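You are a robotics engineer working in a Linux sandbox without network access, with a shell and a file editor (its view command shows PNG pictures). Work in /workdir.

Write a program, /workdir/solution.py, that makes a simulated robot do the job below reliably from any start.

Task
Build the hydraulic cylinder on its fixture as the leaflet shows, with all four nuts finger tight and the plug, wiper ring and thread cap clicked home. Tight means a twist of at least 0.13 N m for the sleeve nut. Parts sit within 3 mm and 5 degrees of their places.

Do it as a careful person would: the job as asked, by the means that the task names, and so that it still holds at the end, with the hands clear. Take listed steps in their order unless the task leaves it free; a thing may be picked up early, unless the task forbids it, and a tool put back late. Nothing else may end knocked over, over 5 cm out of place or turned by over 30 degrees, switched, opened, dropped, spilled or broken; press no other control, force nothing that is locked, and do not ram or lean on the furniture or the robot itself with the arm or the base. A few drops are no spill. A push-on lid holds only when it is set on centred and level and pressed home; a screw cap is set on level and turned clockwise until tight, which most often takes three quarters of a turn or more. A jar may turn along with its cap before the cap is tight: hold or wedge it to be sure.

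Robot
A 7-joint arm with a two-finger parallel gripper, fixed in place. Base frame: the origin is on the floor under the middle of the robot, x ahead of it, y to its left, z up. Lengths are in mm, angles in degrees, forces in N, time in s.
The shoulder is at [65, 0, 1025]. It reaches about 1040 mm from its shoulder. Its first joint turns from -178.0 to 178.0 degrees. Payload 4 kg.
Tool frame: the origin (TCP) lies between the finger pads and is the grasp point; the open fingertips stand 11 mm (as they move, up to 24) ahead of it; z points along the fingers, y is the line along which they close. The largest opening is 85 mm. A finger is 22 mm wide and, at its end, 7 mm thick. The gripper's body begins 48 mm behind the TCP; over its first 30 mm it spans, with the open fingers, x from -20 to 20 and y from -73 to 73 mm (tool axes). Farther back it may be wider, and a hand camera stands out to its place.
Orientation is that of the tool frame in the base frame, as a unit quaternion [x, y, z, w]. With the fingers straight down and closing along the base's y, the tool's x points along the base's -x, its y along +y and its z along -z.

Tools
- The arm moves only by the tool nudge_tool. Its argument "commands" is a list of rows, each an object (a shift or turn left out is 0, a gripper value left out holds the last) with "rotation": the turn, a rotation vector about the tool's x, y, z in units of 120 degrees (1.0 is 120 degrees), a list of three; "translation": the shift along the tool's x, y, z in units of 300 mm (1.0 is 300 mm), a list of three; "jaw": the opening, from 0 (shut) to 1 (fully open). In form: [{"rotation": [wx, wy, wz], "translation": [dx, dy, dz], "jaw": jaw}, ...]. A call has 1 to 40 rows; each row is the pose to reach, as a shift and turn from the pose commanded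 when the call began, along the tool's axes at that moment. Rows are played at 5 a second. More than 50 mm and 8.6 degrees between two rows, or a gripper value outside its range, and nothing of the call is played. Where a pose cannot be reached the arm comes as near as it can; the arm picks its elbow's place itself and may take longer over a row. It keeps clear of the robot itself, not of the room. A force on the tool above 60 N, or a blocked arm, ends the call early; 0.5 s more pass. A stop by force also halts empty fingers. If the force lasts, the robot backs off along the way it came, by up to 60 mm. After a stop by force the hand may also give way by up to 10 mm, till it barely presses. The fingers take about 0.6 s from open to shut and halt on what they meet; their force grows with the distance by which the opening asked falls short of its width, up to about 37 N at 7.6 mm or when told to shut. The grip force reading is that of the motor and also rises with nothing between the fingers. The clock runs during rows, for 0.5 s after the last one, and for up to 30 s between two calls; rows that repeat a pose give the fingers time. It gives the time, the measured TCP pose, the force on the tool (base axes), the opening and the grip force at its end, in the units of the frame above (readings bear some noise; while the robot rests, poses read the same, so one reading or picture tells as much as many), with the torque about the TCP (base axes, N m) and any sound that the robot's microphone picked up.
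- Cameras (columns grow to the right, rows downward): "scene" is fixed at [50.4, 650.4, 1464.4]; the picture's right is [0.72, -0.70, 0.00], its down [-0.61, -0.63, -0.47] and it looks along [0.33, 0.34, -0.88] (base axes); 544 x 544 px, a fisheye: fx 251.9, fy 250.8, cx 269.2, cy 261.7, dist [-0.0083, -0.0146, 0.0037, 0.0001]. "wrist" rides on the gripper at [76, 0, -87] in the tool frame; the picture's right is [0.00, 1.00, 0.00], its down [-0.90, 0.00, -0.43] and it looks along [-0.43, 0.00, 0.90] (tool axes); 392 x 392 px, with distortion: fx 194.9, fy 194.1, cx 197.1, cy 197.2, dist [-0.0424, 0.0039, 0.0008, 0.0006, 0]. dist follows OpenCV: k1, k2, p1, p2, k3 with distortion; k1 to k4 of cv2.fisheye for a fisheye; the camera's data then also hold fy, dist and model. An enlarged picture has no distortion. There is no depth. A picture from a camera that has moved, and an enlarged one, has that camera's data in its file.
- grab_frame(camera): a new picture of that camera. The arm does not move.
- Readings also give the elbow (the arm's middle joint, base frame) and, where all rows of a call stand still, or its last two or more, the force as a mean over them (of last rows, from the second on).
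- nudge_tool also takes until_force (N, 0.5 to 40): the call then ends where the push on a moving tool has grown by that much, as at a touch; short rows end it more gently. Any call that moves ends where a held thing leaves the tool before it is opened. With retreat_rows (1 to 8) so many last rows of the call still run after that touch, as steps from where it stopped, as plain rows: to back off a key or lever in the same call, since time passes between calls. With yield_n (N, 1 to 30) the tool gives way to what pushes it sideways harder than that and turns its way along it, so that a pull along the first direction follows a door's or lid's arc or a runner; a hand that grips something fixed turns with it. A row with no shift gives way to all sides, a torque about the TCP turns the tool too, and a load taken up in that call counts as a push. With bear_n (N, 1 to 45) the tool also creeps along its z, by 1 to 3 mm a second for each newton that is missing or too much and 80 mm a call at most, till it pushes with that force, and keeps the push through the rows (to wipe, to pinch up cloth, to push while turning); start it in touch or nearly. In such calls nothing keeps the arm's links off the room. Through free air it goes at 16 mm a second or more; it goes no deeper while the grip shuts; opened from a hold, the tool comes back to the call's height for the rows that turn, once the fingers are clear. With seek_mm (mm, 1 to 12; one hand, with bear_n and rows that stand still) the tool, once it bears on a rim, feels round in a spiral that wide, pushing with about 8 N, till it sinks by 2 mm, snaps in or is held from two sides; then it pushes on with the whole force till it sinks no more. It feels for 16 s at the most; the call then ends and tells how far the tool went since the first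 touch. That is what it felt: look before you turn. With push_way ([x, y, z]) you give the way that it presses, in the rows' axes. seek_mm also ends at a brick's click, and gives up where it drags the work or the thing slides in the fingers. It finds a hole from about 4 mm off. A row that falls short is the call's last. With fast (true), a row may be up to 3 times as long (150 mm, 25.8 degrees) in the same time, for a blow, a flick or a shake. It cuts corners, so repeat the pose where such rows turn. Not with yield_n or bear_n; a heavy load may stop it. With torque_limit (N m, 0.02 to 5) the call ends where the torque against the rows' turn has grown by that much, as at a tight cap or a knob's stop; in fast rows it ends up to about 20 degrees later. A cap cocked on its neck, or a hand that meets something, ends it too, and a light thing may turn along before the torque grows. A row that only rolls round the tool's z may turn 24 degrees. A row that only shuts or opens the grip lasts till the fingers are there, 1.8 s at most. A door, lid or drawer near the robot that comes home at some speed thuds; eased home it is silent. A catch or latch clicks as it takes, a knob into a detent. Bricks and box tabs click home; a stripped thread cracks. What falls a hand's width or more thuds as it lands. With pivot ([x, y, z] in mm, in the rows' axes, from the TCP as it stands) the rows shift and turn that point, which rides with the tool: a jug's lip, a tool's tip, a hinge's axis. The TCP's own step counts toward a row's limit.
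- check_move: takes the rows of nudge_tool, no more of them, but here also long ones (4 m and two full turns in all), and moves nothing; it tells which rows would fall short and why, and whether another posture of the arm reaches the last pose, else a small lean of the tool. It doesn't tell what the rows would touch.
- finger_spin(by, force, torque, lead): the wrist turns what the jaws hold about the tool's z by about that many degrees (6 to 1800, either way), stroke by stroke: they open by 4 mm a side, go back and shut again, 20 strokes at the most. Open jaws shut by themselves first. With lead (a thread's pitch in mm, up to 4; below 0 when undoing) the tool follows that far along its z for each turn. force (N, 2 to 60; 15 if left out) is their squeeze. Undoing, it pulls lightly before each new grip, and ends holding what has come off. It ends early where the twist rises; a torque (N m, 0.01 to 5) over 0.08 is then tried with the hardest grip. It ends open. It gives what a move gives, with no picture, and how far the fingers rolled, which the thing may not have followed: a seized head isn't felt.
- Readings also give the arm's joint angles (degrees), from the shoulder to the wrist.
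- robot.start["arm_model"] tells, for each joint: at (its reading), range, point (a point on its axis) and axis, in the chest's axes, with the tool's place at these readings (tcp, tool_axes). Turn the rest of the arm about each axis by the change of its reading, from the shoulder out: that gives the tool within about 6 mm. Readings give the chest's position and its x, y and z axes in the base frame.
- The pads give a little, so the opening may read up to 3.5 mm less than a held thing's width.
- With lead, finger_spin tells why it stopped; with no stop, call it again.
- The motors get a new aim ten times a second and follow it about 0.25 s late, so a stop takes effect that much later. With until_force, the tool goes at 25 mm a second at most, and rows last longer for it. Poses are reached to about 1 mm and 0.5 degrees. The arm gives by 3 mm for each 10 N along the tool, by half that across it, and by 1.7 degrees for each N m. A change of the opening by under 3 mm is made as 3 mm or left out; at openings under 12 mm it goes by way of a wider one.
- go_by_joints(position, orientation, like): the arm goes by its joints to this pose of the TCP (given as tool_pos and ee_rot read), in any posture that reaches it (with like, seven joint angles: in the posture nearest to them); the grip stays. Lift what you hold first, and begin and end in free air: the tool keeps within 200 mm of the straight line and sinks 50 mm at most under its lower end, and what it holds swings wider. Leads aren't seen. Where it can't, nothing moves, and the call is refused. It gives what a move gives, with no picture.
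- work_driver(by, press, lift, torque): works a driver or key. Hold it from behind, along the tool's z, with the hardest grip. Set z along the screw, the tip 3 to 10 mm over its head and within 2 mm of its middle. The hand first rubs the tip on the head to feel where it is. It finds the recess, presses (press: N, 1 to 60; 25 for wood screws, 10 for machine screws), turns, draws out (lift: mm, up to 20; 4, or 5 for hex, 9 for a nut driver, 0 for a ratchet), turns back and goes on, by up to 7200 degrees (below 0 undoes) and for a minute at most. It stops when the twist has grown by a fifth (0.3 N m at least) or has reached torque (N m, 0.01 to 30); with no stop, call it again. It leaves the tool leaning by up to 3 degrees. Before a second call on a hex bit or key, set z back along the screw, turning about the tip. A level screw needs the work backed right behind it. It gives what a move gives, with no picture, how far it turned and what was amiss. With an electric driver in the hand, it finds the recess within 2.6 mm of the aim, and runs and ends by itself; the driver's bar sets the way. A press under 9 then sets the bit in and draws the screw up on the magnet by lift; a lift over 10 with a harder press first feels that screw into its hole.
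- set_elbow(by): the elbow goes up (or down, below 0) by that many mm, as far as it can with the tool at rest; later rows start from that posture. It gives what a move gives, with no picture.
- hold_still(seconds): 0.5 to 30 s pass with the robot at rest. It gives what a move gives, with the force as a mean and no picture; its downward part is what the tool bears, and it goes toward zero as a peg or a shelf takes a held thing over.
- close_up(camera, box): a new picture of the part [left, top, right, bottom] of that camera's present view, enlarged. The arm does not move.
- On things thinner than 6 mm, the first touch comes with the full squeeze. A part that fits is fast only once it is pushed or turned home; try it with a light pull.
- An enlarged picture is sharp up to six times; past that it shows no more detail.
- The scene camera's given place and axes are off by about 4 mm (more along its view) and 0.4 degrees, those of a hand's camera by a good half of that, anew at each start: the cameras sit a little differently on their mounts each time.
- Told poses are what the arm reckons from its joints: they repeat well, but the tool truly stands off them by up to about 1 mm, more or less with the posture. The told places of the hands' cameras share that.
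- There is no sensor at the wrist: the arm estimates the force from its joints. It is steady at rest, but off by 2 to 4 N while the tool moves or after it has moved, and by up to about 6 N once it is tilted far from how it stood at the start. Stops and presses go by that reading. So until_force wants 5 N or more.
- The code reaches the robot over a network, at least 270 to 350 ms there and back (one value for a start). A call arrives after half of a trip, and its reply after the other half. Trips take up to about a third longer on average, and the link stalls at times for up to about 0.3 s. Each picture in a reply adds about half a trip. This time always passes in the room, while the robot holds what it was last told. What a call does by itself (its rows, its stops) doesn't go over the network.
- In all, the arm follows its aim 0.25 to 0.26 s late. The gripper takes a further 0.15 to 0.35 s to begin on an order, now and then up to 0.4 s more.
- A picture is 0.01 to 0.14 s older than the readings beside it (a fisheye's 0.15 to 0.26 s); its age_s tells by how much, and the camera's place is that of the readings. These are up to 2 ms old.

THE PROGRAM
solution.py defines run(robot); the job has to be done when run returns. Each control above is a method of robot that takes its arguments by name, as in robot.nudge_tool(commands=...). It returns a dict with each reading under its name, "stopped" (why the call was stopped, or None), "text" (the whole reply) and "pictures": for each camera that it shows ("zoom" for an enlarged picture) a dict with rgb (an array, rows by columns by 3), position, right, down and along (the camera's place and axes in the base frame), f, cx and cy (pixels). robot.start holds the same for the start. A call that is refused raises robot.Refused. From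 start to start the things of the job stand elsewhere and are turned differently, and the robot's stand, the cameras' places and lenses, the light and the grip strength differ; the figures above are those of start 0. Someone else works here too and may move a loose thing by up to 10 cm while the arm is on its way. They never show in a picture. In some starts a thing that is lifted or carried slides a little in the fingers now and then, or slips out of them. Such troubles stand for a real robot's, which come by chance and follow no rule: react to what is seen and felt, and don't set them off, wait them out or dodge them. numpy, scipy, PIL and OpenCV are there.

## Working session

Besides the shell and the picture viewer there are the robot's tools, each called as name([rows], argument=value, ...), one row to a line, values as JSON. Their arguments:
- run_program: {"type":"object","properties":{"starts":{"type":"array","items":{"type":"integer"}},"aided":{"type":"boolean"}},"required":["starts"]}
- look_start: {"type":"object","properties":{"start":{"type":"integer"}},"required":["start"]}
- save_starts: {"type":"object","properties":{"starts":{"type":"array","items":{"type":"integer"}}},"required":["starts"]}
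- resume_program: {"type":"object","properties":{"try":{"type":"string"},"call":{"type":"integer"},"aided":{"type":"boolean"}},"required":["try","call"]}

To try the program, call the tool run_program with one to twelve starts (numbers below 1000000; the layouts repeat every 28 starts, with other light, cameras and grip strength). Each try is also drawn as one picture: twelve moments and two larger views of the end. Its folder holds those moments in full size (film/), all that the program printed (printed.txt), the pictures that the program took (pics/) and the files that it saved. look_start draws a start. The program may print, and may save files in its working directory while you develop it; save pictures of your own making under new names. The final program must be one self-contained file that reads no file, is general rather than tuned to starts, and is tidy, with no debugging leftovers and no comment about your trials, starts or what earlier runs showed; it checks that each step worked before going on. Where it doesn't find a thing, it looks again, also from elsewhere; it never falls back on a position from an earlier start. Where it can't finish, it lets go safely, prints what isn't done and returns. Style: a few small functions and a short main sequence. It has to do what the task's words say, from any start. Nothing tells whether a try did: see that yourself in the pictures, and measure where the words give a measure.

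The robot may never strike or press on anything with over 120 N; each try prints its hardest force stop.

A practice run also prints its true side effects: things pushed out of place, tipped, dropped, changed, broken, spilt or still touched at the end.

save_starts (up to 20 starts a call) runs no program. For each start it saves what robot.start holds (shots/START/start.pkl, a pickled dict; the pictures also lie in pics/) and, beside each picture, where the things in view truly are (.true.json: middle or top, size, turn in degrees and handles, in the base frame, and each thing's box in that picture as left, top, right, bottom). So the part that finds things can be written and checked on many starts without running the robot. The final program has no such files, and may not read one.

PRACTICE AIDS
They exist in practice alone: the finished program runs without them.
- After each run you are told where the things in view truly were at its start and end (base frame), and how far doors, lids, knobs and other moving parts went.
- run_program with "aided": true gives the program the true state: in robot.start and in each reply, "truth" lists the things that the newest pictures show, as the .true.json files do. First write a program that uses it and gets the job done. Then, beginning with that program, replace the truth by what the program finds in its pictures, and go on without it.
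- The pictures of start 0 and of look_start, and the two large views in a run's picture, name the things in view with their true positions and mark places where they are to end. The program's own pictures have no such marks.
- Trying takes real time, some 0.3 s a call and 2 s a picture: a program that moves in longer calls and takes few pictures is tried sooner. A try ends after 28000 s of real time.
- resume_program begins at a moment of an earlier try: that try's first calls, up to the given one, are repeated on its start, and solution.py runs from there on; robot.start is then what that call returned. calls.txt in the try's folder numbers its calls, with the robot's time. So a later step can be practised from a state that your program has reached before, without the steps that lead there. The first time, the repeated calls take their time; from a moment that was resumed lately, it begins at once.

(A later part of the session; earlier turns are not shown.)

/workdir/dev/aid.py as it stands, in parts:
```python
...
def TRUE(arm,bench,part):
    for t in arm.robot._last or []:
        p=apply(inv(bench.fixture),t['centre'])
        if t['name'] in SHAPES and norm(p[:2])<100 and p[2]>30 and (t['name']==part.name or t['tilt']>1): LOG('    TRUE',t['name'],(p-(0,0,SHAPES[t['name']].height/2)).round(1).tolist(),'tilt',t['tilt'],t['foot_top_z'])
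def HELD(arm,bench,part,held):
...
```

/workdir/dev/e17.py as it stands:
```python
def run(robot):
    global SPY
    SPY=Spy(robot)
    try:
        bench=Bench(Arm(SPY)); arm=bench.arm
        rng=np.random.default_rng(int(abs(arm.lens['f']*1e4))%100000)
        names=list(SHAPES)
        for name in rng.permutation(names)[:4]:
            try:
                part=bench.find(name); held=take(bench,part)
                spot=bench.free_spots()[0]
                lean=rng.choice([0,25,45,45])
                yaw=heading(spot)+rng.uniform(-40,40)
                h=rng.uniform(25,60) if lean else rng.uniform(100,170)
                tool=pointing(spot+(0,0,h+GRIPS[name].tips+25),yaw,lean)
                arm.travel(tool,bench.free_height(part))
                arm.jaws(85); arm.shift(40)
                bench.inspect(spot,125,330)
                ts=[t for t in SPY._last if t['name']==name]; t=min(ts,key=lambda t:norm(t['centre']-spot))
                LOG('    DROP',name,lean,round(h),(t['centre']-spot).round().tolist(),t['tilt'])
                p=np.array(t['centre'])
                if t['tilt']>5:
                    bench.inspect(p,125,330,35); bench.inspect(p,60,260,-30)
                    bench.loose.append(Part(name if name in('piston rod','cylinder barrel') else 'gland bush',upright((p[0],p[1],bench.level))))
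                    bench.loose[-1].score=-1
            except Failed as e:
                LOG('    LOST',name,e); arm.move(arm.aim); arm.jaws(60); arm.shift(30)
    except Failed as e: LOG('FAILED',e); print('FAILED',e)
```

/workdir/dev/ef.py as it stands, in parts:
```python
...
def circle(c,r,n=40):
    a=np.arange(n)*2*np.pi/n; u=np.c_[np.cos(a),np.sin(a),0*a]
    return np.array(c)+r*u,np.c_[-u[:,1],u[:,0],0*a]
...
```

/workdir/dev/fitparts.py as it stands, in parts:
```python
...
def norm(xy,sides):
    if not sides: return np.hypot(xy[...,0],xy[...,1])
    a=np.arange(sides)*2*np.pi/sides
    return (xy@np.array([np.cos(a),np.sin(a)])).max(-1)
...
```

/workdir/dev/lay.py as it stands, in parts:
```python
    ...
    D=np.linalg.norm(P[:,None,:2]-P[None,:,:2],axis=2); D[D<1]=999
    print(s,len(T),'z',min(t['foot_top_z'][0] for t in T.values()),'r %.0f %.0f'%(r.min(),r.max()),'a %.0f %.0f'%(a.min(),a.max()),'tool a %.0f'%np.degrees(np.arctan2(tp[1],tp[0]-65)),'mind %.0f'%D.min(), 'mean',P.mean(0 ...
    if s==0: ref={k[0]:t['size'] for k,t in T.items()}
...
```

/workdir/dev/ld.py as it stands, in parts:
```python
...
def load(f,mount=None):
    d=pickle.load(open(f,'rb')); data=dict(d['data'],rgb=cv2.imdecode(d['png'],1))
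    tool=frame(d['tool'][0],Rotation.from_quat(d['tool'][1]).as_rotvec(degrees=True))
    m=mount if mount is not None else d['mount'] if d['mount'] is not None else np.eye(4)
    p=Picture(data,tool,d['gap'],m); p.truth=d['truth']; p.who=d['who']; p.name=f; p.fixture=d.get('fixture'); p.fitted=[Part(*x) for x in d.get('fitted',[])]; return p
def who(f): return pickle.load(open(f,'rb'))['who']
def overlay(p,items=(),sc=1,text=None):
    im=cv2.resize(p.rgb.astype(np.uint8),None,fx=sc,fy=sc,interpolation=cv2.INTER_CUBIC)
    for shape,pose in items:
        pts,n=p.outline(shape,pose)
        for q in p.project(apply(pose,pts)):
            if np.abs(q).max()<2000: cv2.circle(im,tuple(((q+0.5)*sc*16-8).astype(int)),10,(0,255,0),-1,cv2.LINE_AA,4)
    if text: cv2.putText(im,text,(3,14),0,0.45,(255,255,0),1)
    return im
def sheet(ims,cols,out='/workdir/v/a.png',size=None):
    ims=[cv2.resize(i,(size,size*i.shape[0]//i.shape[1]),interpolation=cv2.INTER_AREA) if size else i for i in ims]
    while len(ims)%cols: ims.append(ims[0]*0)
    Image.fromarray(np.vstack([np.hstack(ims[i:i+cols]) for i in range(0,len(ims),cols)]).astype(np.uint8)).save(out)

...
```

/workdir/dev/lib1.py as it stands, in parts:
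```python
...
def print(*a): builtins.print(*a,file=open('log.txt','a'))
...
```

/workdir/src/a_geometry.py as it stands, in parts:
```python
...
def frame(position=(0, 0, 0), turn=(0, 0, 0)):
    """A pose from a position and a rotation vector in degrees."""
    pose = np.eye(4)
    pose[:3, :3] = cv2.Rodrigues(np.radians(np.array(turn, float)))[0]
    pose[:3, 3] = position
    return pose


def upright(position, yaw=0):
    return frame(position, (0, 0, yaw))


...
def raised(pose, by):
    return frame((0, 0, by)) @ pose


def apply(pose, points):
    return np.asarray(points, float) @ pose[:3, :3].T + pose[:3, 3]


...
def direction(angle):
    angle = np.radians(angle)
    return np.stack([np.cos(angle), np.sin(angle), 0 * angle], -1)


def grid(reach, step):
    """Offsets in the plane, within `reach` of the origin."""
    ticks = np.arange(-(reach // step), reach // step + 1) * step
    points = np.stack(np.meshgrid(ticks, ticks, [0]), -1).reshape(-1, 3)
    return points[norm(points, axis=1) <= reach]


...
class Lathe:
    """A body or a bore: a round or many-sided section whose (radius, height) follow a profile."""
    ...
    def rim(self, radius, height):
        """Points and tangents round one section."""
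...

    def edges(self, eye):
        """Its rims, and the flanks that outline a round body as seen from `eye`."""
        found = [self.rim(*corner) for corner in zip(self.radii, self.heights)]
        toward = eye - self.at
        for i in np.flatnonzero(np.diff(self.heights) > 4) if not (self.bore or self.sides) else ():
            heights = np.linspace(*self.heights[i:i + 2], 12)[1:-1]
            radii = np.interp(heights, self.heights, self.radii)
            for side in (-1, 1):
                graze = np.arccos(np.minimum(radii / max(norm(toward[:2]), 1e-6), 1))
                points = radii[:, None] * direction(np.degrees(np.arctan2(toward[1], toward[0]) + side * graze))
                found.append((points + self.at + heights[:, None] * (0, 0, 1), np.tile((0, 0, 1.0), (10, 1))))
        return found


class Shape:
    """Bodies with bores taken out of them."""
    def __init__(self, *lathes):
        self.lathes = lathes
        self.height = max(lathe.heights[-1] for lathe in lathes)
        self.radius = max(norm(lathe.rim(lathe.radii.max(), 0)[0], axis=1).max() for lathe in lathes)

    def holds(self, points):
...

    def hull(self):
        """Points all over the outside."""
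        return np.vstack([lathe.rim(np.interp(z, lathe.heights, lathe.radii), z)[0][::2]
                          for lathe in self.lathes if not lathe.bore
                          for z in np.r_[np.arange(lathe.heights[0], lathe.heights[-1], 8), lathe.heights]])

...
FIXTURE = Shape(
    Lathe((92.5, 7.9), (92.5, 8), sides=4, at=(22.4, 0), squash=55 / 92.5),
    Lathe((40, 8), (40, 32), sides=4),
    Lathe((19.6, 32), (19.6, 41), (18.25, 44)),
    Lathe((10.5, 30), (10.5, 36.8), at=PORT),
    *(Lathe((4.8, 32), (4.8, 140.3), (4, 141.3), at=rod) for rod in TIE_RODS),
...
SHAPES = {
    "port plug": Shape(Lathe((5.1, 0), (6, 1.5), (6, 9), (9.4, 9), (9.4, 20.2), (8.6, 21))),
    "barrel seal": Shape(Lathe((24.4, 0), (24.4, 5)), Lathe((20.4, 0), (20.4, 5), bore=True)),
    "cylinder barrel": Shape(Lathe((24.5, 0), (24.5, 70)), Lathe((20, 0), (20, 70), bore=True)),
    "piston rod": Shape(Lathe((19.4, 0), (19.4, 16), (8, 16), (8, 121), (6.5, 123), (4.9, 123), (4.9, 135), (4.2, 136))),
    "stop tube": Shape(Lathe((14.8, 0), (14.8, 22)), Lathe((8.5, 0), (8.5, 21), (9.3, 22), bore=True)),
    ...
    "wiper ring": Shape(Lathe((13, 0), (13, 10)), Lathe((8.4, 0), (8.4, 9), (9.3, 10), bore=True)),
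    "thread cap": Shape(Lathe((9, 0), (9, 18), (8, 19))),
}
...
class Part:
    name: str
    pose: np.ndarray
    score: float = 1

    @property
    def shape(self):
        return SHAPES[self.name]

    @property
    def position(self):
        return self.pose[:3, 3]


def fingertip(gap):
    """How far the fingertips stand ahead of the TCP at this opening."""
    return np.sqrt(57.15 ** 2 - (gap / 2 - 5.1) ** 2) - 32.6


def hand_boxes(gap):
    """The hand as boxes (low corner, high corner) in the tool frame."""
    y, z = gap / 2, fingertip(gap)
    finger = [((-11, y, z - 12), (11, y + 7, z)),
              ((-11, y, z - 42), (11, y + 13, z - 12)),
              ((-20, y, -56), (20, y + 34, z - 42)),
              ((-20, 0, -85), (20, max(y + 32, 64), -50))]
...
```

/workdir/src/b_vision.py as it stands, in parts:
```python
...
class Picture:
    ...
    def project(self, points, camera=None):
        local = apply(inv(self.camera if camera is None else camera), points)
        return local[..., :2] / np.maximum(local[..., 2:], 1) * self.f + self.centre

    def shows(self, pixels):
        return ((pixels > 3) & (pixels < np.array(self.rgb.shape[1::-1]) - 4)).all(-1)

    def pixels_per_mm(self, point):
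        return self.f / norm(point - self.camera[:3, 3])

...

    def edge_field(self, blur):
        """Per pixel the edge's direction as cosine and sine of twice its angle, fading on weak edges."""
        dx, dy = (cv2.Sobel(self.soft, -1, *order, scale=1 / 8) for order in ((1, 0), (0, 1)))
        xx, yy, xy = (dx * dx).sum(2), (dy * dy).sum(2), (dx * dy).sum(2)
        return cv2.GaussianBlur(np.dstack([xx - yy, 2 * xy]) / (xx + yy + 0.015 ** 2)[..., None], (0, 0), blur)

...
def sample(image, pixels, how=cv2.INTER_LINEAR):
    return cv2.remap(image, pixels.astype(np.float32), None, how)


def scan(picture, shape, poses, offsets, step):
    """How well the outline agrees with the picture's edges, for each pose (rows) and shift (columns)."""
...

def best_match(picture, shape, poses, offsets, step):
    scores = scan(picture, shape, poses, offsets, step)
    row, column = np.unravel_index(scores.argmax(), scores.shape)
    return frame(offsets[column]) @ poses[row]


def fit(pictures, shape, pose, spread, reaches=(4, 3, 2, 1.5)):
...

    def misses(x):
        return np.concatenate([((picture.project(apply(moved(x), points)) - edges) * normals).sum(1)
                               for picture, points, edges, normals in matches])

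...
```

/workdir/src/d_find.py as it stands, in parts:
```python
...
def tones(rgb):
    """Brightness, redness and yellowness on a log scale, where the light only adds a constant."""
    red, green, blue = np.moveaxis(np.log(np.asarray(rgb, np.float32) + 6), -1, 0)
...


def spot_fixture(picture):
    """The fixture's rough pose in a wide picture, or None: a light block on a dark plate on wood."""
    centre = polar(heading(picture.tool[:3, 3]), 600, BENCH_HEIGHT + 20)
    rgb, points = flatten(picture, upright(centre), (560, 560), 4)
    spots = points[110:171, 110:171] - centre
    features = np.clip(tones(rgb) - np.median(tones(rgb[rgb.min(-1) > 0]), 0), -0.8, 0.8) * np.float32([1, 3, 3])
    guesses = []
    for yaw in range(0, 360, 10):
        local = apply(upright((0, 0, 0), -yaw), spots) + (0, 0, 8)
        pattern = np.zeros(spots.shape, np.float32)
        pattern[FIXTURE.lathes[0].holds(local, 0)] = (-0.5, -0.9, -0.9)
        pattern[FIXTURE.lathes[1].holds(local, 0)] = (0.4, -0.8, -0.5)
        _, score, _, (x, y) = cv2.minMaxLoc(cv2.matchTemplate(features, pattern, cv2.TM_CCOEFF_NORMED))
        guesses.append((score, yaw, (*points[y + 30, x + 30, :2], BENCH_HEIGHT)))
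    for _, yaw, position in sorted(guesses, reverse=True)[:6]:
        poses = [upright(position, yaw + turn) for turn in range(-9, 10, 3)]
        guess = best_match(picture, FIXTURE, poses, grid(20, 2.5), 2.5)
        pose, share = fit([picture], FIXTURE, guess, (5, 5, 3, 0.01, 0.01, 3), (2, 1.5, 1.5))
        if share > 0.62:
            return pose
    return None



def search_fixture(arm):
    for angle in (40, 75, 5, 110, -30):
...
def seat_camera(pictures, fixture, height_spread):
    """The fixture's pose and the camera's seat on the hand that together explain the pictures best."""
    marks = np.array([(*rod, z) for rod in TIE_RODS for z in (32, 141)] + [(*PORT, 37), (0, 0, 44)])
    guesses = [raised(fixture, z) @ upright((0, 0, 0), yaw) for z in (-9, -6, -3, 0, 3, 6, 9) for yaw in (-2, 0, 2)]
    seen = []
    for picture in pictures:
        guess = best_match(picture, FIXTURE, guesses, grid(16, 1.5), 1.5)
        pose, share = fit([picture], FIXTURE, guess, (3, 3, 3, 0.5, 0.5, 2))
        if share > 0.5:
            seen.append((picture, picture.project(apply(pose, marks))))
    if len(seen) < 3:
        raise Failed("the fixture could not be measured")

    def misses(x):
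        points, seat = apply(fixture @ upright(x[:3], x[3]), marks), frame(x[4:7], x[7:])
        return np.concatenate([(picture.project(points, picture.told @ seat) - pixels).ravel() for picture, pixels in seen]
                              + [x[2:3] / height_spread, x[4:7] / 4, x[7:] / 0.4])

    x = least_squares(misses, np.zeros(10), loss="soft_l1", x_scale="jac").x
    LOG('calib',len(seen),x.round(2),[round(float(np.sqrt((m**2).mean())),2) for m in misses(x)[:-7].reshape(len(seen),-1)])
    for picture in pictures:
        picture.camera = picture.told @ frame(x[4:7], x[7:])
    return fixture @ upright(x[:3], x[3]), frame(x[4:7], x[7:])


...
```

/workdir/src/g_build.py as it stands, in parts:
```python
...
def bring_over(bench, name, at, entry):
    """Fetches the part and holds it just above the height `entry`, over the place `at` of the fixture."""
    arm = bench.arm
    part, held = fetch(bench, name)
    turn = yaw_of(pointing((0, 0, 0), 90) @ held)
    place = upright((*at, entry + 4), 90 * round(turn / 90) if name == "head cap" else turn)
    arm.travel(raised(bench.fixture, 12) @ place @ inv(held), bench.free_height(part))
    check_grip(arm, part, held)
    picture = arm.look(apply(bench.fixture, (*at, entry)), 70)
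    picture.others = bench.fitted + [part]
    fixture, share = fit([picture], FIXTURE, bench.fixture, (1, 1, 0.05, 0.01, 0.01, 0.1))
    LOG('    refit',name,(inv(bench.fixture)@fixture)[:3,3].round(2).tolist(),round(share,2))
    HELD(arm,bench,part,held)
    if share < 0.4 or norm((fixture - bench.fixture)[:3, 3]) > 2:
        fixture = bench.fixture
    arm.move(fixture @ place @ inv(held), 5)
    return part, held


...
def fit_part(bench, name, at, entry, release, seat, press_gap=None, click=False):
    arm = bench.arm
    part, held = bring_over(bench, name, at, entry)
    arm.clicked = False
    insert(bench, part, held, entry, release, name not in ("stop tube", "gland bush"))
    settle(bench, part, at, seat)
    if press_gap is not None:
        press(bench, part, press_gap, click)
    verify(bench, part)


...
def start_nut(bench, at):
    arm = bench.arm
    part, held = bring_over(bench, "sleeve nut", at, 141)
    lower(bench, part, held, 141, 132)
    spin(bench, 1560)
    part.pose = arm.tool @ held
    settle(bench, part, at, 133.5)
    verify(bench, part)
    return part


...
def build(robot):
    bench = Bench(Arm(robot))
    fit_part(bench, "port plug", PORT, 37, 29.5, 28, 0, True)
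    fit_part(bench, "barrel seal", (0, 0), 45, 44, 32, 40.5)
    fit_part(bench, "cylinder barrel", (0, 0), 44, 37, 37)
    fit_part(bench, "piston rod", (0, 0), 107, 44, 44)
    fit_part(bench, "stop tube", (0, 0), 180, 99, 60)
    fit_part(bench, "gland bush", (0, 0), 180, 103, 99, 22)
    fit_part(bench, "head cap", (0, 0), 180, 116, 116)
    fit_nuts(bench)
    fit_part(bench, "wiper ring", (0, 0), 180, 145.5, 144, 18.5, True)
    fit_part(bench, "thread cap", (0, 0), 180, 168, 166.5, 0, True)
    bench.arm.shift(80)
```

View /workdir/v/a.png

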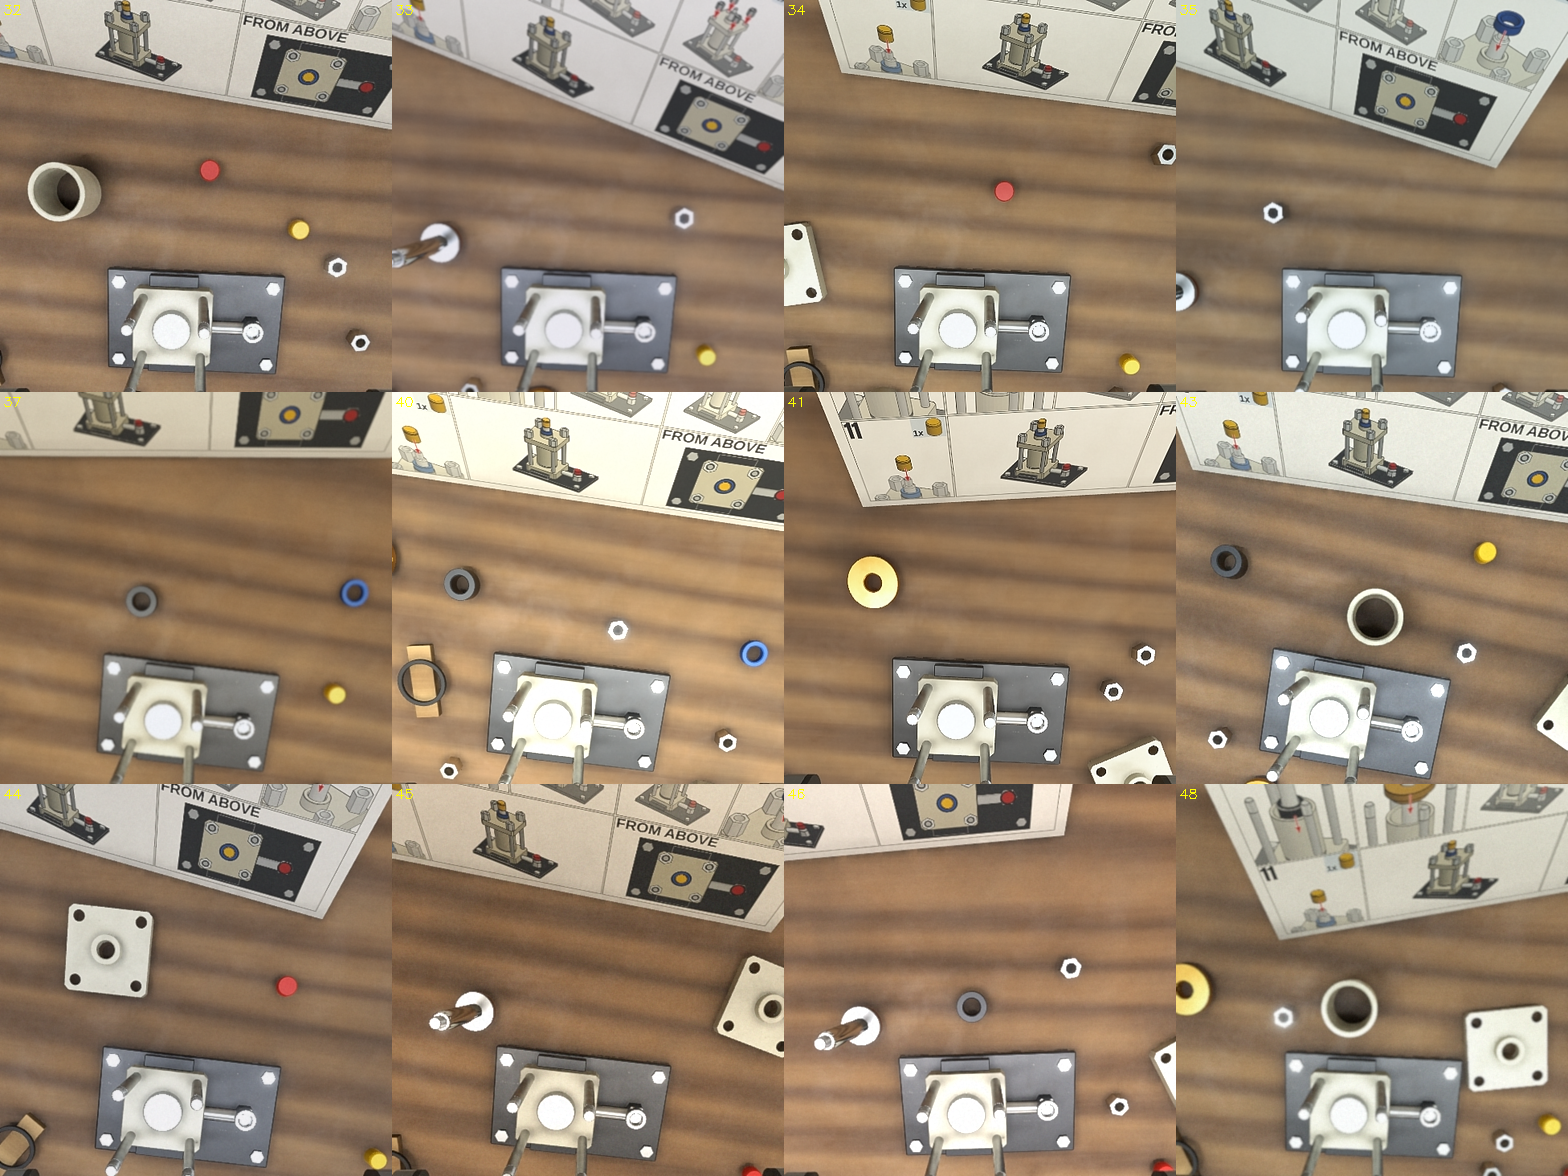

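```bash
cd /workdir && cat > dev/ds.py <<'EOF'
exec(open('/workdir/dev/ld.py').read())
def inspects(pattern='runs/02[134]_start*'):
    out=[]
    for r in sorted(glob.glob('/workdir/'+pattern)):
        fs=[f for f in sorted(glob.glob(f'{r}/p0*.pk')) if who(f).startswith('look<inspect')]
        out+=fs[:24]
    return out
EOF
cat > dev/t4.py <<'EOF'
exec(open('/workdir/dev/ds.py').read())
import matplotlib; matplotlib.use('Agg'); import matplotlib.pyplot as plt
fig,ax=plt.subplots(1,2,figsize=(16,8))
D={}
rng=np.random.default_rng(0)
for f in inspects():
    p=load(f); T=tones(cv2.GaussianBlur(p.rgb,(0,0),0.7))
    lvl=p.fixture[2,3]
    g=apply(p.fixture,grid(500,6)); l=apply(inv(p.fixture),g); g=g[(abs(l[:,1])<200)&(abs(l[:,0])<450)]
    px=p.project(g); ok=p.shows(px); g=g[ok]; px=px[ok]
    if len(px)<100: continue
    t=sample(T,px[:,None])[:,0]; med=np.median(t,0)
    far=np.ones(len(g),bool)
    for tr in p.truth: far&=norm((g-tr['centre'])[:,:2],axis=1)>110
    far&=norm((g-p.fixture[:3,3])[:,:2],axis=1)>170
    if far.sum()>30: D.setdefault('wood',[]).append((t[far]-med)[rng.choice(far.sum(),30)])
    for tr in p.truth:
        n=tr['name']; c=np.array(tr['centre'])
        if tr['tilt']>5 or tr['foot_top_z'][0]>756: continue
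        R={'port plug':(4,10.5),'barrel seal':(22.4,2.5),'cylinder barrel':(22.2,35),'piston rod':(15,-52),'stop tube':(12,11),'gland bush':(17,8.5),'head cap':(27,2.5),'sleeve nut':(7,10),'wiper ring':(11,5),'thread cap':(4,9.5),'seal rest':(5,6)}.get(n)
        if R is None: continue
        q=p.project(c+R[0]*direction(np.arange(0,360,30))+(0,0,R[1]))
        if p.shows(q).all(): D.setdefault(n,[]).append(np.median(sample(T,q[:,None])[:,0],0)[None]-med)
for n,v in D.items():
    v=np.vstack(v); s=2 if n=='wood' else 10
    ax[0].scatter(v[:,1],v[:,2],s=s,label=n,c='k' if n=='wood' else 'lime' if n=='seal rest' else None); ax[1].scatter(v[:,0],v[:,1]+v[:,2],s=s,c='k' if n=='wood' else 'lime' if n=='seal rest' else None)
    print(n,len(v),np.percentile(v,[3,50,97],axis=0).T.round(2).tolist())
ax[0].legend(); ax[0].set_xlabel('r-g'); ax[0].set_ylabel('g-b'); ax[1].set_xlabel('L'); ax[1].set_ylabel('r-b'); ax[0].grid(); ax[1].grid(); plt.tight_layout(); plt.savefig('v/a.png',dpi=80)
EOF
python dev/t4.py
```

```text
Traceback (most recent call last):
  File "/workdir/dev/t4.py", line 2, in <module>
    import matplotlib; matplotlib.use('Agg'); import matplotlib.pyplot as plt
    ^^^^^^^^^^^^^^^^^
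ModuleNotFoundError: No module named 'matplotlib'
```

View /workdir/v/a.png

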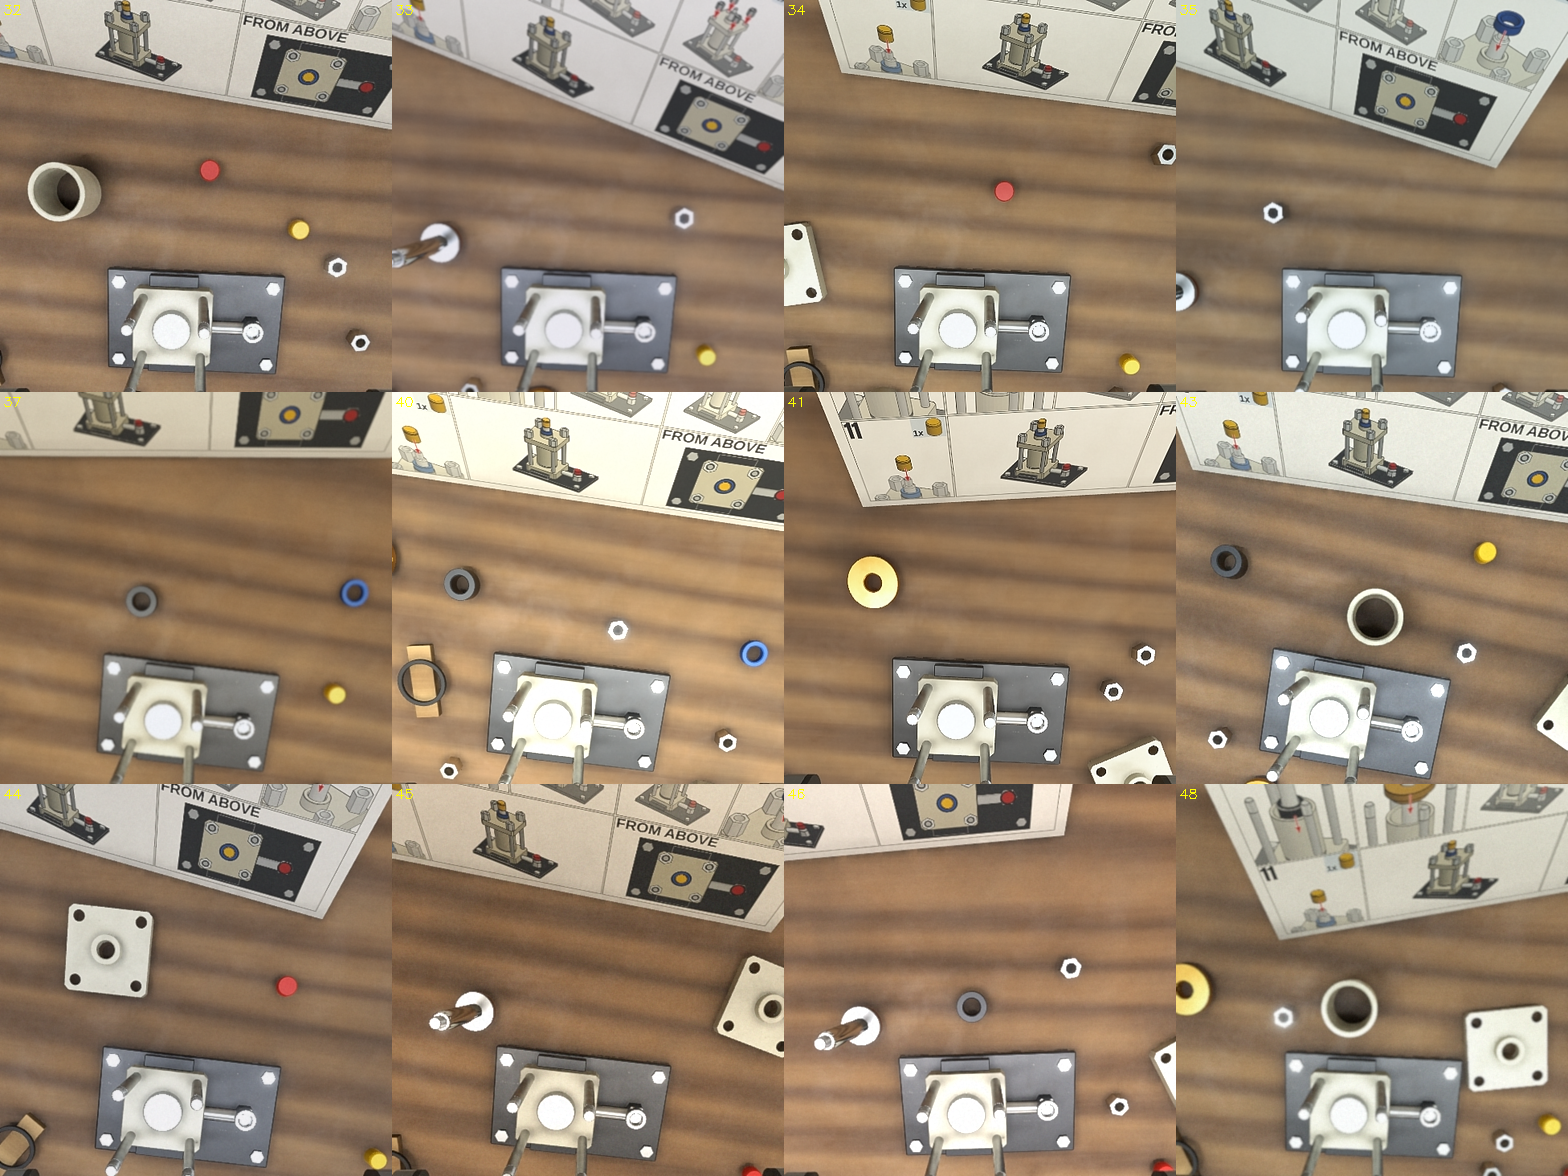

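```bash
cd /workdir && python - <<'EOF'
s=open('dev/t4.py').read()
s=s.replace("import matplotlib; matplotlib.use('Agg'); import matplotlib.pyplot as plt\nfig,ax=plt.subplots(1,2,figsize=(16,8))\n","")
s=s[:s.index('for n,v in D.items()')]+'''
im=np.full((600,1200,3),255,np.uint8)
C={'wood':(0,0,0),'port plug':(255,0,0),'barrel seal':(120,0,120),'cylinder barrel':(0,150,150),'piston rod':(0,220,255),'stop tube':(120,120,120),'gland bush':(255,130,0),'head cap':(255,120,255),'sleeve nut':(120,160,255),'wiper ring':(0,0,255),'thread cap':(200,200,0),'seal rest':(0,200,0)}
for k in np.arange(-1.5,1.6,0.5):
    for o in (0,600): cv2.line(im,(o+int(300+k*180),0),(o+int(300+k*180),600),(220,220,220)); cv2.line(im,(o,int(300-k*180)),(o+600,int(300-k*180)),(220,220,220))
for i,(n,v) in enumerate(D.items()):
    v=np.vstack(v)
    for a in v:
        cv2.circle(im,(int(300+a[1]*180),int(300-a[2]*180)),1 if n=='wood' else 2,C[n],-1); cv2.circle(im,(int(900+a[0]*180),int(300-(a[1]+a[2])*180)),1 if n=='wood' else 2,C[n],-1)
    cv2.putText(im,n,(3,14+14*i),0,0.45,C[n])
    print(n,len(v),np.percentile(v,[3,50,97],axis=0).T.astype(float).round(2).tolist())
Image.fromarray(im).save('v/a.png')
'''
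open('dev/t4.py','w').write(s)
EOF
python dev/t4.py
```

```text
wood 5730 [[-0.2, -0.01, 0.17], [-0.02, 0.01, 0.03], [-0.05, 0.01, 0.06]]
barrel seal 29 [[-0.41, -0.32, -0.23], [-0.21, -0.19, -0.14], [-0.24, -0.22, -0.16]]
piston rod 54 [[0.49, 0.74, 0.95], [-0.26, -0.22, -0.17], [-0.3, -0.24, -0.2]]
stop tube 38 [[-0.34, -0.04, 0.19], [-0.25, -0.23, -0.22], [-0.29, -0.27, -0.25]]
seal rest 49 [[0.01, 0.16, 0.24], [-0.02, -0.0, 0.01], [0.07, 0.1, 0.12]]
sleeve nut 182 [[0.43, 0.67, 0.84], [-0.25, -0.2, -0.16], [-0.3, -0.24, -0.2]]
wiper ring 41 [[0.1, 0.2, 0.57], [-0.6, -0.48, -0.17], [-0.7, -0.62, -0.17]]
thread cap 55 [[0.32, 0.46, 0.56], [-0.21, -0.16, -0.06], [0.15, 0.4, 0.73]]
head cap 29 [[0.53, 0.68, 0.73], [-0.24, -0.2, -0.17], [-0.24, -0.17, -0.14]]
port plug 38 [[-0.09, 0.11, 0.31], [0.23, 0.57, 0.81], [-0.23, -0.2, -0.16]]
cylinder barrel 38 [[0.54, 0.69, 0.82], [-0.22, -0.2, -0.18], [-0.23, -0.16, -0.14]]
gland bush 57 [[0.26, 0.64, 0.79], [-0.25, -0.19, 0.02], [-0.23, 0.14, 0.5]]
```

View /workdir/v/a.png

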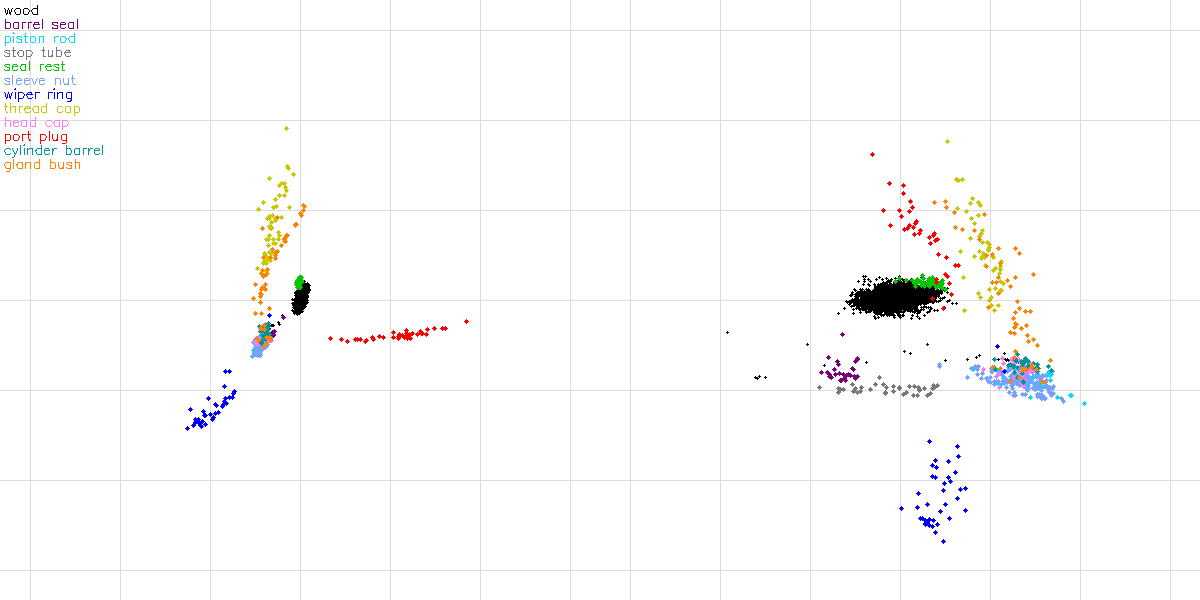

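```bash
cd /workdir && cat > dev/t5.py <<'EOF'
exec(open('/workdir/dev/ds.py').read())
# wood chroma per picture within a start, and crops of toppled parts
ims=[]
for r in sorted(glob.glob('runs/024_start*')):
    fs=[f for f in sorted(glob.glob(f'{r}/p0*.pk')) if who(f).startswith('look<inspect')]
    ps=[load(f) for f in fs]; W=[]
    for p in ps:
        g=apply(p.fixture,grid(500,6)); l=apply(inv(p.fixture),g); g=g[(abs(l[:,1])<200)&(abs(l[:,0])<450)]
        px=p.project(g); px=px[p.shows(px)]
        if len(px)>100: W.append(np.median(tones(sample(p.rgb,px[:,None])[:,0]),0))
        if p.f>700 and len(ims)<18: ims.append(overlay(p,text=r[-2:]+' '+p.name[-7:-3]))
    print(r[-2:],np.median(W,0).round(2),np.ptp(W,axis=0).round(2))
sheet(ims,6,size=260)
EOF
python dev/t5.py
```

```text
32 [4.8  0.21 0.23] [0.38 0.03 0.02]
33 [4.79 0.2  0.18] [0.35 0.03 0.06]
34 [4.77 0.19 0.26] [0.15 0.02 0.03]
35 [4.78 0.16 0.22] [0.27 0.03 0.05]
37 [4.73 0.23 0.3 ] [0.26 0.02 0.03]
40 [4.85 0.21 0.28] [0.31 0.02 0.03]
41 [4.7  0.22 0.26] [0.25 0.03 0.05]
43 [5.01 0.17 0.22] [0.36 0.02 0.04]
44 [4.73 0.2  0.21] [0.22 0.02 0.03]
45 [4.6  0.27 0.31] [0.25 0.02 0.03]
46 [4.88 0.24 0.24] [0.38 0.02 0.02]
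48 [4.83 0.19 0.26] [0.33 0.02 0.05]
```

View /workdir/v/a.png

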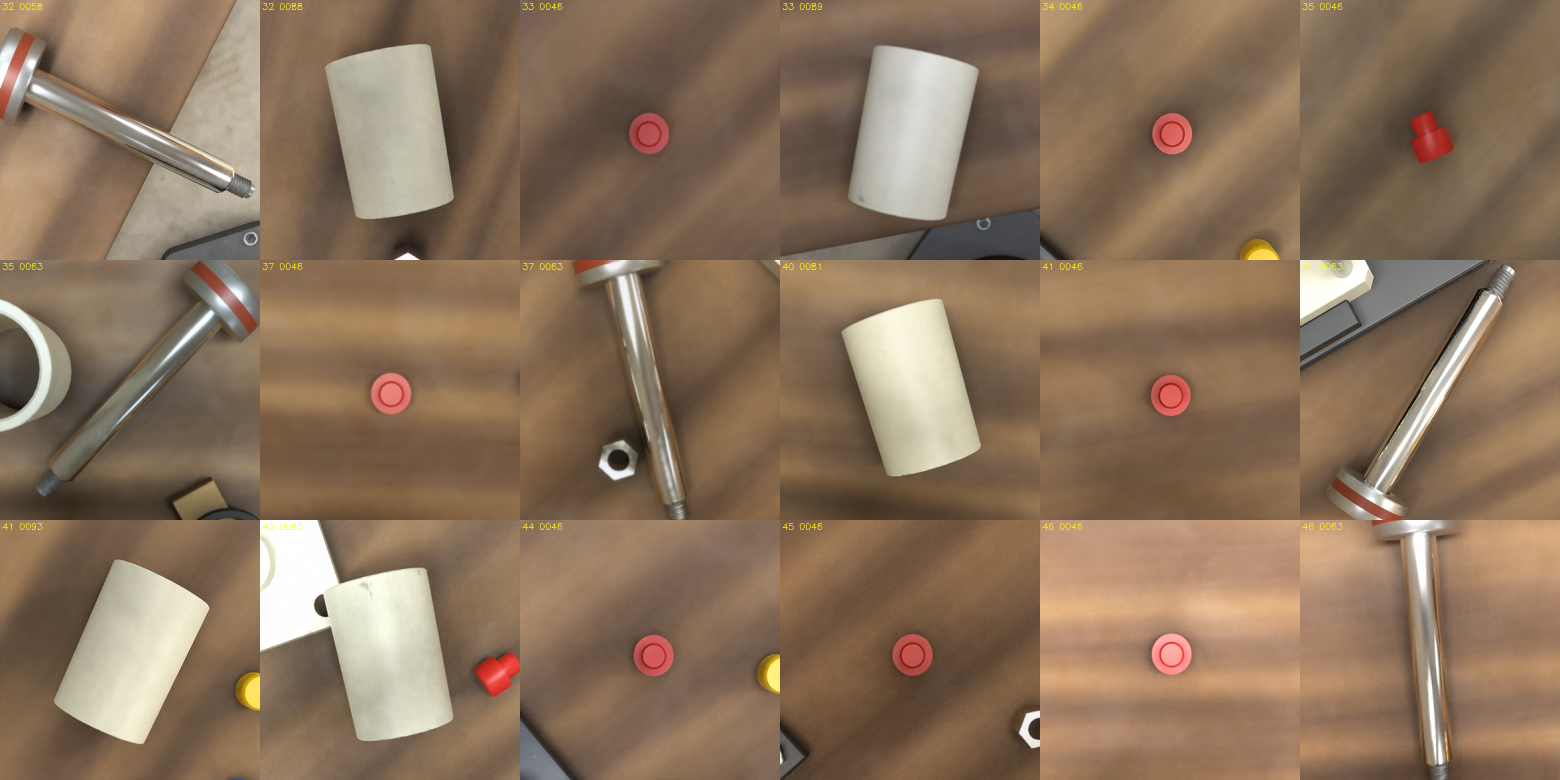

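```bash
cd /workdir && cp -r src src_v1 && python - <<'EOF'
s=open('src/a_geometry.py').read()
s=s.replace('''    def edges(self, eye):
        """Points and tangents of the edges that the shape doesn't hide from `eye`."""''','''    def resting(self, place, yaw, tilt):
        """Its pose on a level surface with its middle over `place`, its top tilted towards `yaw`."""
        pose = frame(turn=(0, tilt, 0)) @ frame((0, 0, -self.height / 2))
        return upright(place, yaw) @ raised(pose, -apply(pose, self.hull)[:, 2].min())

    def edges(self, eye):
        """Points and tangents of the edges that the shape doesn't hide from `eye`."""''')
a=s.index('    def hull(self):'); b=s.index('    def resting(')
s=s[:a]+s[b:]
s=s.replace('''        self.radius = max(norm(lathe.rim(lathe.radii.max(), 0)[0], axis=1).max() for lathe in lathes)
''','''        self.hull = np.vstack([lathe.rim(np.interp(z, lathe.heights, lathe.radii), z)[0][::2]
                               for lathe in lathes if not lathe.bore
                               for z in np.r_[np.arange(lathe.heights[0], lathe.heights[-1], 8), lathe.heights - 0.01]])
        self.radius = norm(self.hull[:, :2], axis=1).max()
        self.size = np.hypot(self.radius, self.height / 2)
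''')
s=s.replace('''    @property
    def position(self):
        return self.pose[:3, 3]
''','''    @property
    def foot(self):
        return self.pose[:3, 3]

    @property
    def middle(self):
        return apply(self.pose, (0, 0, self.shape.height / 2))

    @property
    def yaw(self):
        return np.degrees(np.arctan2(-self.pose[0, 1], self.pose[1, 1]))

    @property
    def tilt(self):
        return np.degrees(np.arccos(np.clip(self.pose[2, 2], -1, 1)))

    @property
    def hull(self):
        return apply(self.pose, self.shape.hull)
''')
s=s.replace('''    "thread cap": Shape(Lathe((9, 0), (9, 18), (8, 19))),''','''    "thread cap": Shape(Lathe((9, 0), (9, 18), (8, 19)), Lathe((5.2, 0), (5.2, 15), bore=True)),''')
open('src/a_geometry.py','w').write(s)

s=open('src/b_vision.py').read()
a=s.index('def best_match('); b=s.index('    def misses(x):')
s=s[:a]+'''def best_match(pictures, shape, poses, reach, step):
    """The best of the poses, shifted sideways by `reach` at most."""
    offsets = grid(reach, step)
    scores = sum(scan(picture, shape, poses, offsets, step) for picture in pictures)
    row, column = np.unravel_index(scores.argmax(), scores.shape)
    return frame(offsets[column]) @ poses[row]


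def fit(pictures, shape, pose, spread=(1, 1, 0.05, 0.01, 0.01, 3), reaches=(4, 3, 2, 1.5)):
    """Refines a pose on the edges. `spread` tells how far it may shift and turn along the base's axes.

    Returns the pose and the share of the outline that was found.
    """
    spread, middle = np.array(spread, float), apply(pose, (0, 0, shape.height / 2))

    def moved(x):
        return frame(middle + x[:3], x[3:]) @ frame(-middle) @ pose

'''+s[b:]
s=s.replace('''    def edge_field(self''','''    def silhouette(self, shape, pose):
        mask = np.zeros(self.rgb.shape[:2], np.uint8)
        for lathe in (lathe for lathe in shape.lathes if not lathe.bore):
            rims = [self.project(apply(pose, lathe.rim(*corner)[0])) for corner in zip(lathe.radii, lathe.heights)]
            for pair in zip(rims, rims[1:]):
                cv2.fillConvexPoly(mask, cv2.convexHull(np.vstack(pair).round().astype(np.int32)), 1)
        return cv2.dilate(mask, np.ones((5, 5))) > 0

    def ground(self, pixel, height):
        """The point at this height that the pixel shows."""
        ray = self.camera[:3, :3] @ np.r_[(pixel - self.centre) / self.f, 1]
        return self.camera[:3, 3] + ray * (height - self.camera[2, 3]) / ray[2]

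    def edge_field(self''')
open('src/b_vision.py','w').write(s)

s=open('src/d_find.py').read()
s=s.replace('best_match(picture, FIXTURE, poses, grid(20, 2.5), 2.5)','best_match([picture], FIXTURE, poses, 20, 2.5)').replace('best_match(picture, FIXTURE, guesses, grid(16, 1.5), 1.5)','best_match([picture], FIXTURE, guesses, 16, 1.5)')
s=s.replace("    return None\n\n\n\n","    return None\n\n\n")
open('src/d_find.py','w').write(s)
open('src/d_parts.py','w').write('''

WOOD, GREY, RED, YELLOW, BLUE = range(5)
HUES = np.array([(0, 0), (-0.21, -0.22), (0.27, -0.2), (-0.1, 0.32), (-0.45, -0.55)])
COLOURS = {"port plug": (RED,), "piston rod": (GREY, RED), "gland bush": (YELLOW, GREY), "wiper ring": (BLUE, GREY),
           "thread cap": (YELLOW,)}
FALLEN = {"port plug": (90, 180), "cylinder barrel": (90,), "piston rod": (96,), "stop tube": (90,), "sleeve nut": (90,),
          "wiper ring": (90,), "thread cap": (90, 180), "gland bush": (180,)}


def colours(picture, wood):
    """Each pixel's colour, judged against the hue of the bench's wood."""
    hues = tones(cv2.GaussianBlur(picture.rgb, (0, 0), 0.8))[..., 1:] - wood
    return norm((hues[:, :, None] - HUES) * (2, 1), axis=3).argmin(2)


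def match(pictures, name, place, tilt, reach, step):
    """The part of this name and tilt that fits the pictures best, resting within `reach` of `place`."""
    shape = SHAPES[name]
    sides = shape.lathes[0].sides
    period = 360 if tilt % 180 else 360 / sides if sides else 1
    poses = [shape.resting(place, yaw, tilt) for yaw in np.arange(0, period, min(np.degrees(3 / shape.size), 12))]
    return Part(name, *fit(pictures, shape, best_match(pictures, shape, poses, reach, step)))


def name_blob(picture, blob, painted, level):
    """The part that explains a blob best, or None. Fallen parts are tried only if no upright one does."""
    centre, radius = cv2.minEnclosingCircle(cv2.findNonZero(blob.astype(np.uint8)))
    scale = picture.pixels_per_mm(picture.ground(np.array(centre), level))
    best = None
    for fallen in (False, True):
        for name, shape in SHAPES.items():
            own = blob & np.isin(painted, COLOURS.get(name, GREY))
            if own.sum() < 25 * scale ** 2 or radius / scale < 0.5 * shape.radius:
                continue
            for tilt in FALLEN.get(name, ()) if fallen else (0,):
                for height in (0, 12) if name == "barrel seal" else (0,):
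                    place = (*picture.ground(np.array(centre), level + 15)[:2], level + height)
                    part = match([picture], name, place, tilt, radius / scale + 8, 1.5)
                    share = part.score
                    part.score *= np.sqrt((own & picture.silhouette(shape, part.pose)).sum() / blob.sum())
                    DBG(name,tilt,share,part.score)
                    if share > 0.4 and part.score > (best.score if best else 0.25):
                        best = part
        if best and best.score > 0.6:
            break
    return best


def spot_parts(picture, bench):
    """The loose parts in a picture taken from above."""
    painted, found = colours(picture, bench.wood), []
    things = painted != WOOD
    for shape, pose in [(FIXTURE, bench.fixture)] + [(part.shape, part.pose) for part in bench.fitted]:
        things &= ~picture.silhouette(shape, pose)
    while things.any():
        _, labels, stats, centres = cv2.connectedComponentsWithStats(things.astype(np.uint8))
        largest = 1 + stats[1:, cv2.CC_STAT_AREA].argmax()
        blob, place = labels == largest, picture.ground(centres[largest], bench.level)
        area = blob.sum() / picture.pixels_per_mm(place) ** 2
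        if area < 60:
            break
        x, y, _ = apply(inv(bench.fixture), place)
        part = name_blob(picture, blob, painted, bench.level) if area < 14000 and abs(x) < 620 and abs(y) < 330 else None
        if part and picture.shows(picture.project(part.middle)):
            found.append(part)
        things &= ~(picture.silhouette(part.shape, part.pose) if part else blob)
    return found
''')
EOF
cat > dev/t6.py <<'EOF'
exec(open('/workdir/dev/ds.py').read())
import time,types
from multiprocessing import Pool
cv2.setNumThreads(1)
def DBG(*a): pass
def wood_of(run):
    p=load(run+'/p0004.pk'); fx=load([f for f in sorted(glob.glob(run+'/p0*.pk')) if who(f).startswith('look<inspect')][0]).fixture
    px=p.project(apply(fx,grid(130,4))); px=px[p.shows(px)]
    return None
def job(f):
    p=load(f); run=os.path.dirname(f)
    if run not in WOODS:
        q=load([g for g in sorted(glob.glob(run+'/p0*.pk')) if who(g).startswith('look<inspect')][4]); px=q.project(apply(q.fixture,grid(170,4))); px=px[q.shows(px)]
        WOODS[run]=np.median(tones(sample(q.rgb,px[:,None])[:,0]),0)[1:]
    b=types.SimpleNamespace(wood=WOODS[run],fixture=p.fixture,level=p.fixture[2,3],fitted=p.fitted)
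    t0=time.process_time(); found=spot_parts(p,b); dt=time.process_time()-t0
    res=[]; used=set()
    for t in p.truth:
        if t['name'] not in SHAPES or t['foot_top_z'][0]>757: continue
        c=np.array(t['centre']); px=p.project(c)
        m=[q for q in found if q.name==t['name'] and norm(q.middle-c)<12]
        inside=(px>15).all() and (px<377).all()
        if m: used.add(id(m[0])); res.append(('ok' if abs(m[0].tilt-t['tilt'])<15 else 'tilt',t['name'],t['tilt'],round(m[0].score,2),round(norm(m[0].middle-c),1),px.round().tolist()))
        elif inside: res.append(('miss',t['name'],t['tilt'],0,0,px.round().tolist()))
    for q in found:
        if id(q) not in used: res.append(('false',q.name,round(q.tilt),round(q.score,2),0,p.project(q.middle).round().tolist()))
    return f,dt,res,[(q.name,q.pose) for q in found]
WOODS={}
if __name__=='__main__':
    fs=inspects(*sys.argv[2:3])[::int(sys.argv[1])]
    with Pool(2) as P: R=P.map(job,fs,chunksize=4)
    pickle.dump(R,open('v/R.pk','wb'))
    print('time',np.percentile([r[1] for r in R],[50,90,100]).round(1),len(R))
    A=[(f,)+x for f,_,res,_ in R for x in res]
    for n in SHAPES:
        for up in (1,0):
            a=[x for x in A if x[2]==n and (x[3]<10)==up]
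            ok=[x for x in a if x[1]=='ok']
            if a: print(n,'up' if up else 'fallen',{k:sum(x[1]==k for x in a) for k in('ok','tilt','miss','false')},'score',np.percentile([x[4] for x in ok],[0,10,50]).round(2) if ok else '','err',np.percentile([x[5] for x in ok],[50,100]).round(1) if ok else '','false',sorted([float(x[4]) for x in a if x[1]=='false'])[::-1][:6])
EOF
cat >> dev/ld.py <<'EOF'
def DBG(*a): pass
EOF
sed -i 's/\.hull()/.hull/g' src/*.py; time python dev/t6.py 2
```

```text
Still running in the background as job /tmp/bash_jobs.1000/6d5a4c266f4b (pid 3514).
```

```bash
ps aux --sort=-%cpu | head -5 | cut -c1-150; cat /tmp/bash_jobs.1000/6d5a4c266f4b/stdout /tmp/bash_jobs.1000/6d5a4c266f4b/stderr; env | grep -i thread
```

```text
USER       PID %CPU %MEM    VSZ   RSS TTY      STAT START   TIME COMMAND
root      2857  0.5  0.0      0     0 ?        I    21:20   0:08 [kdamond.0]
```

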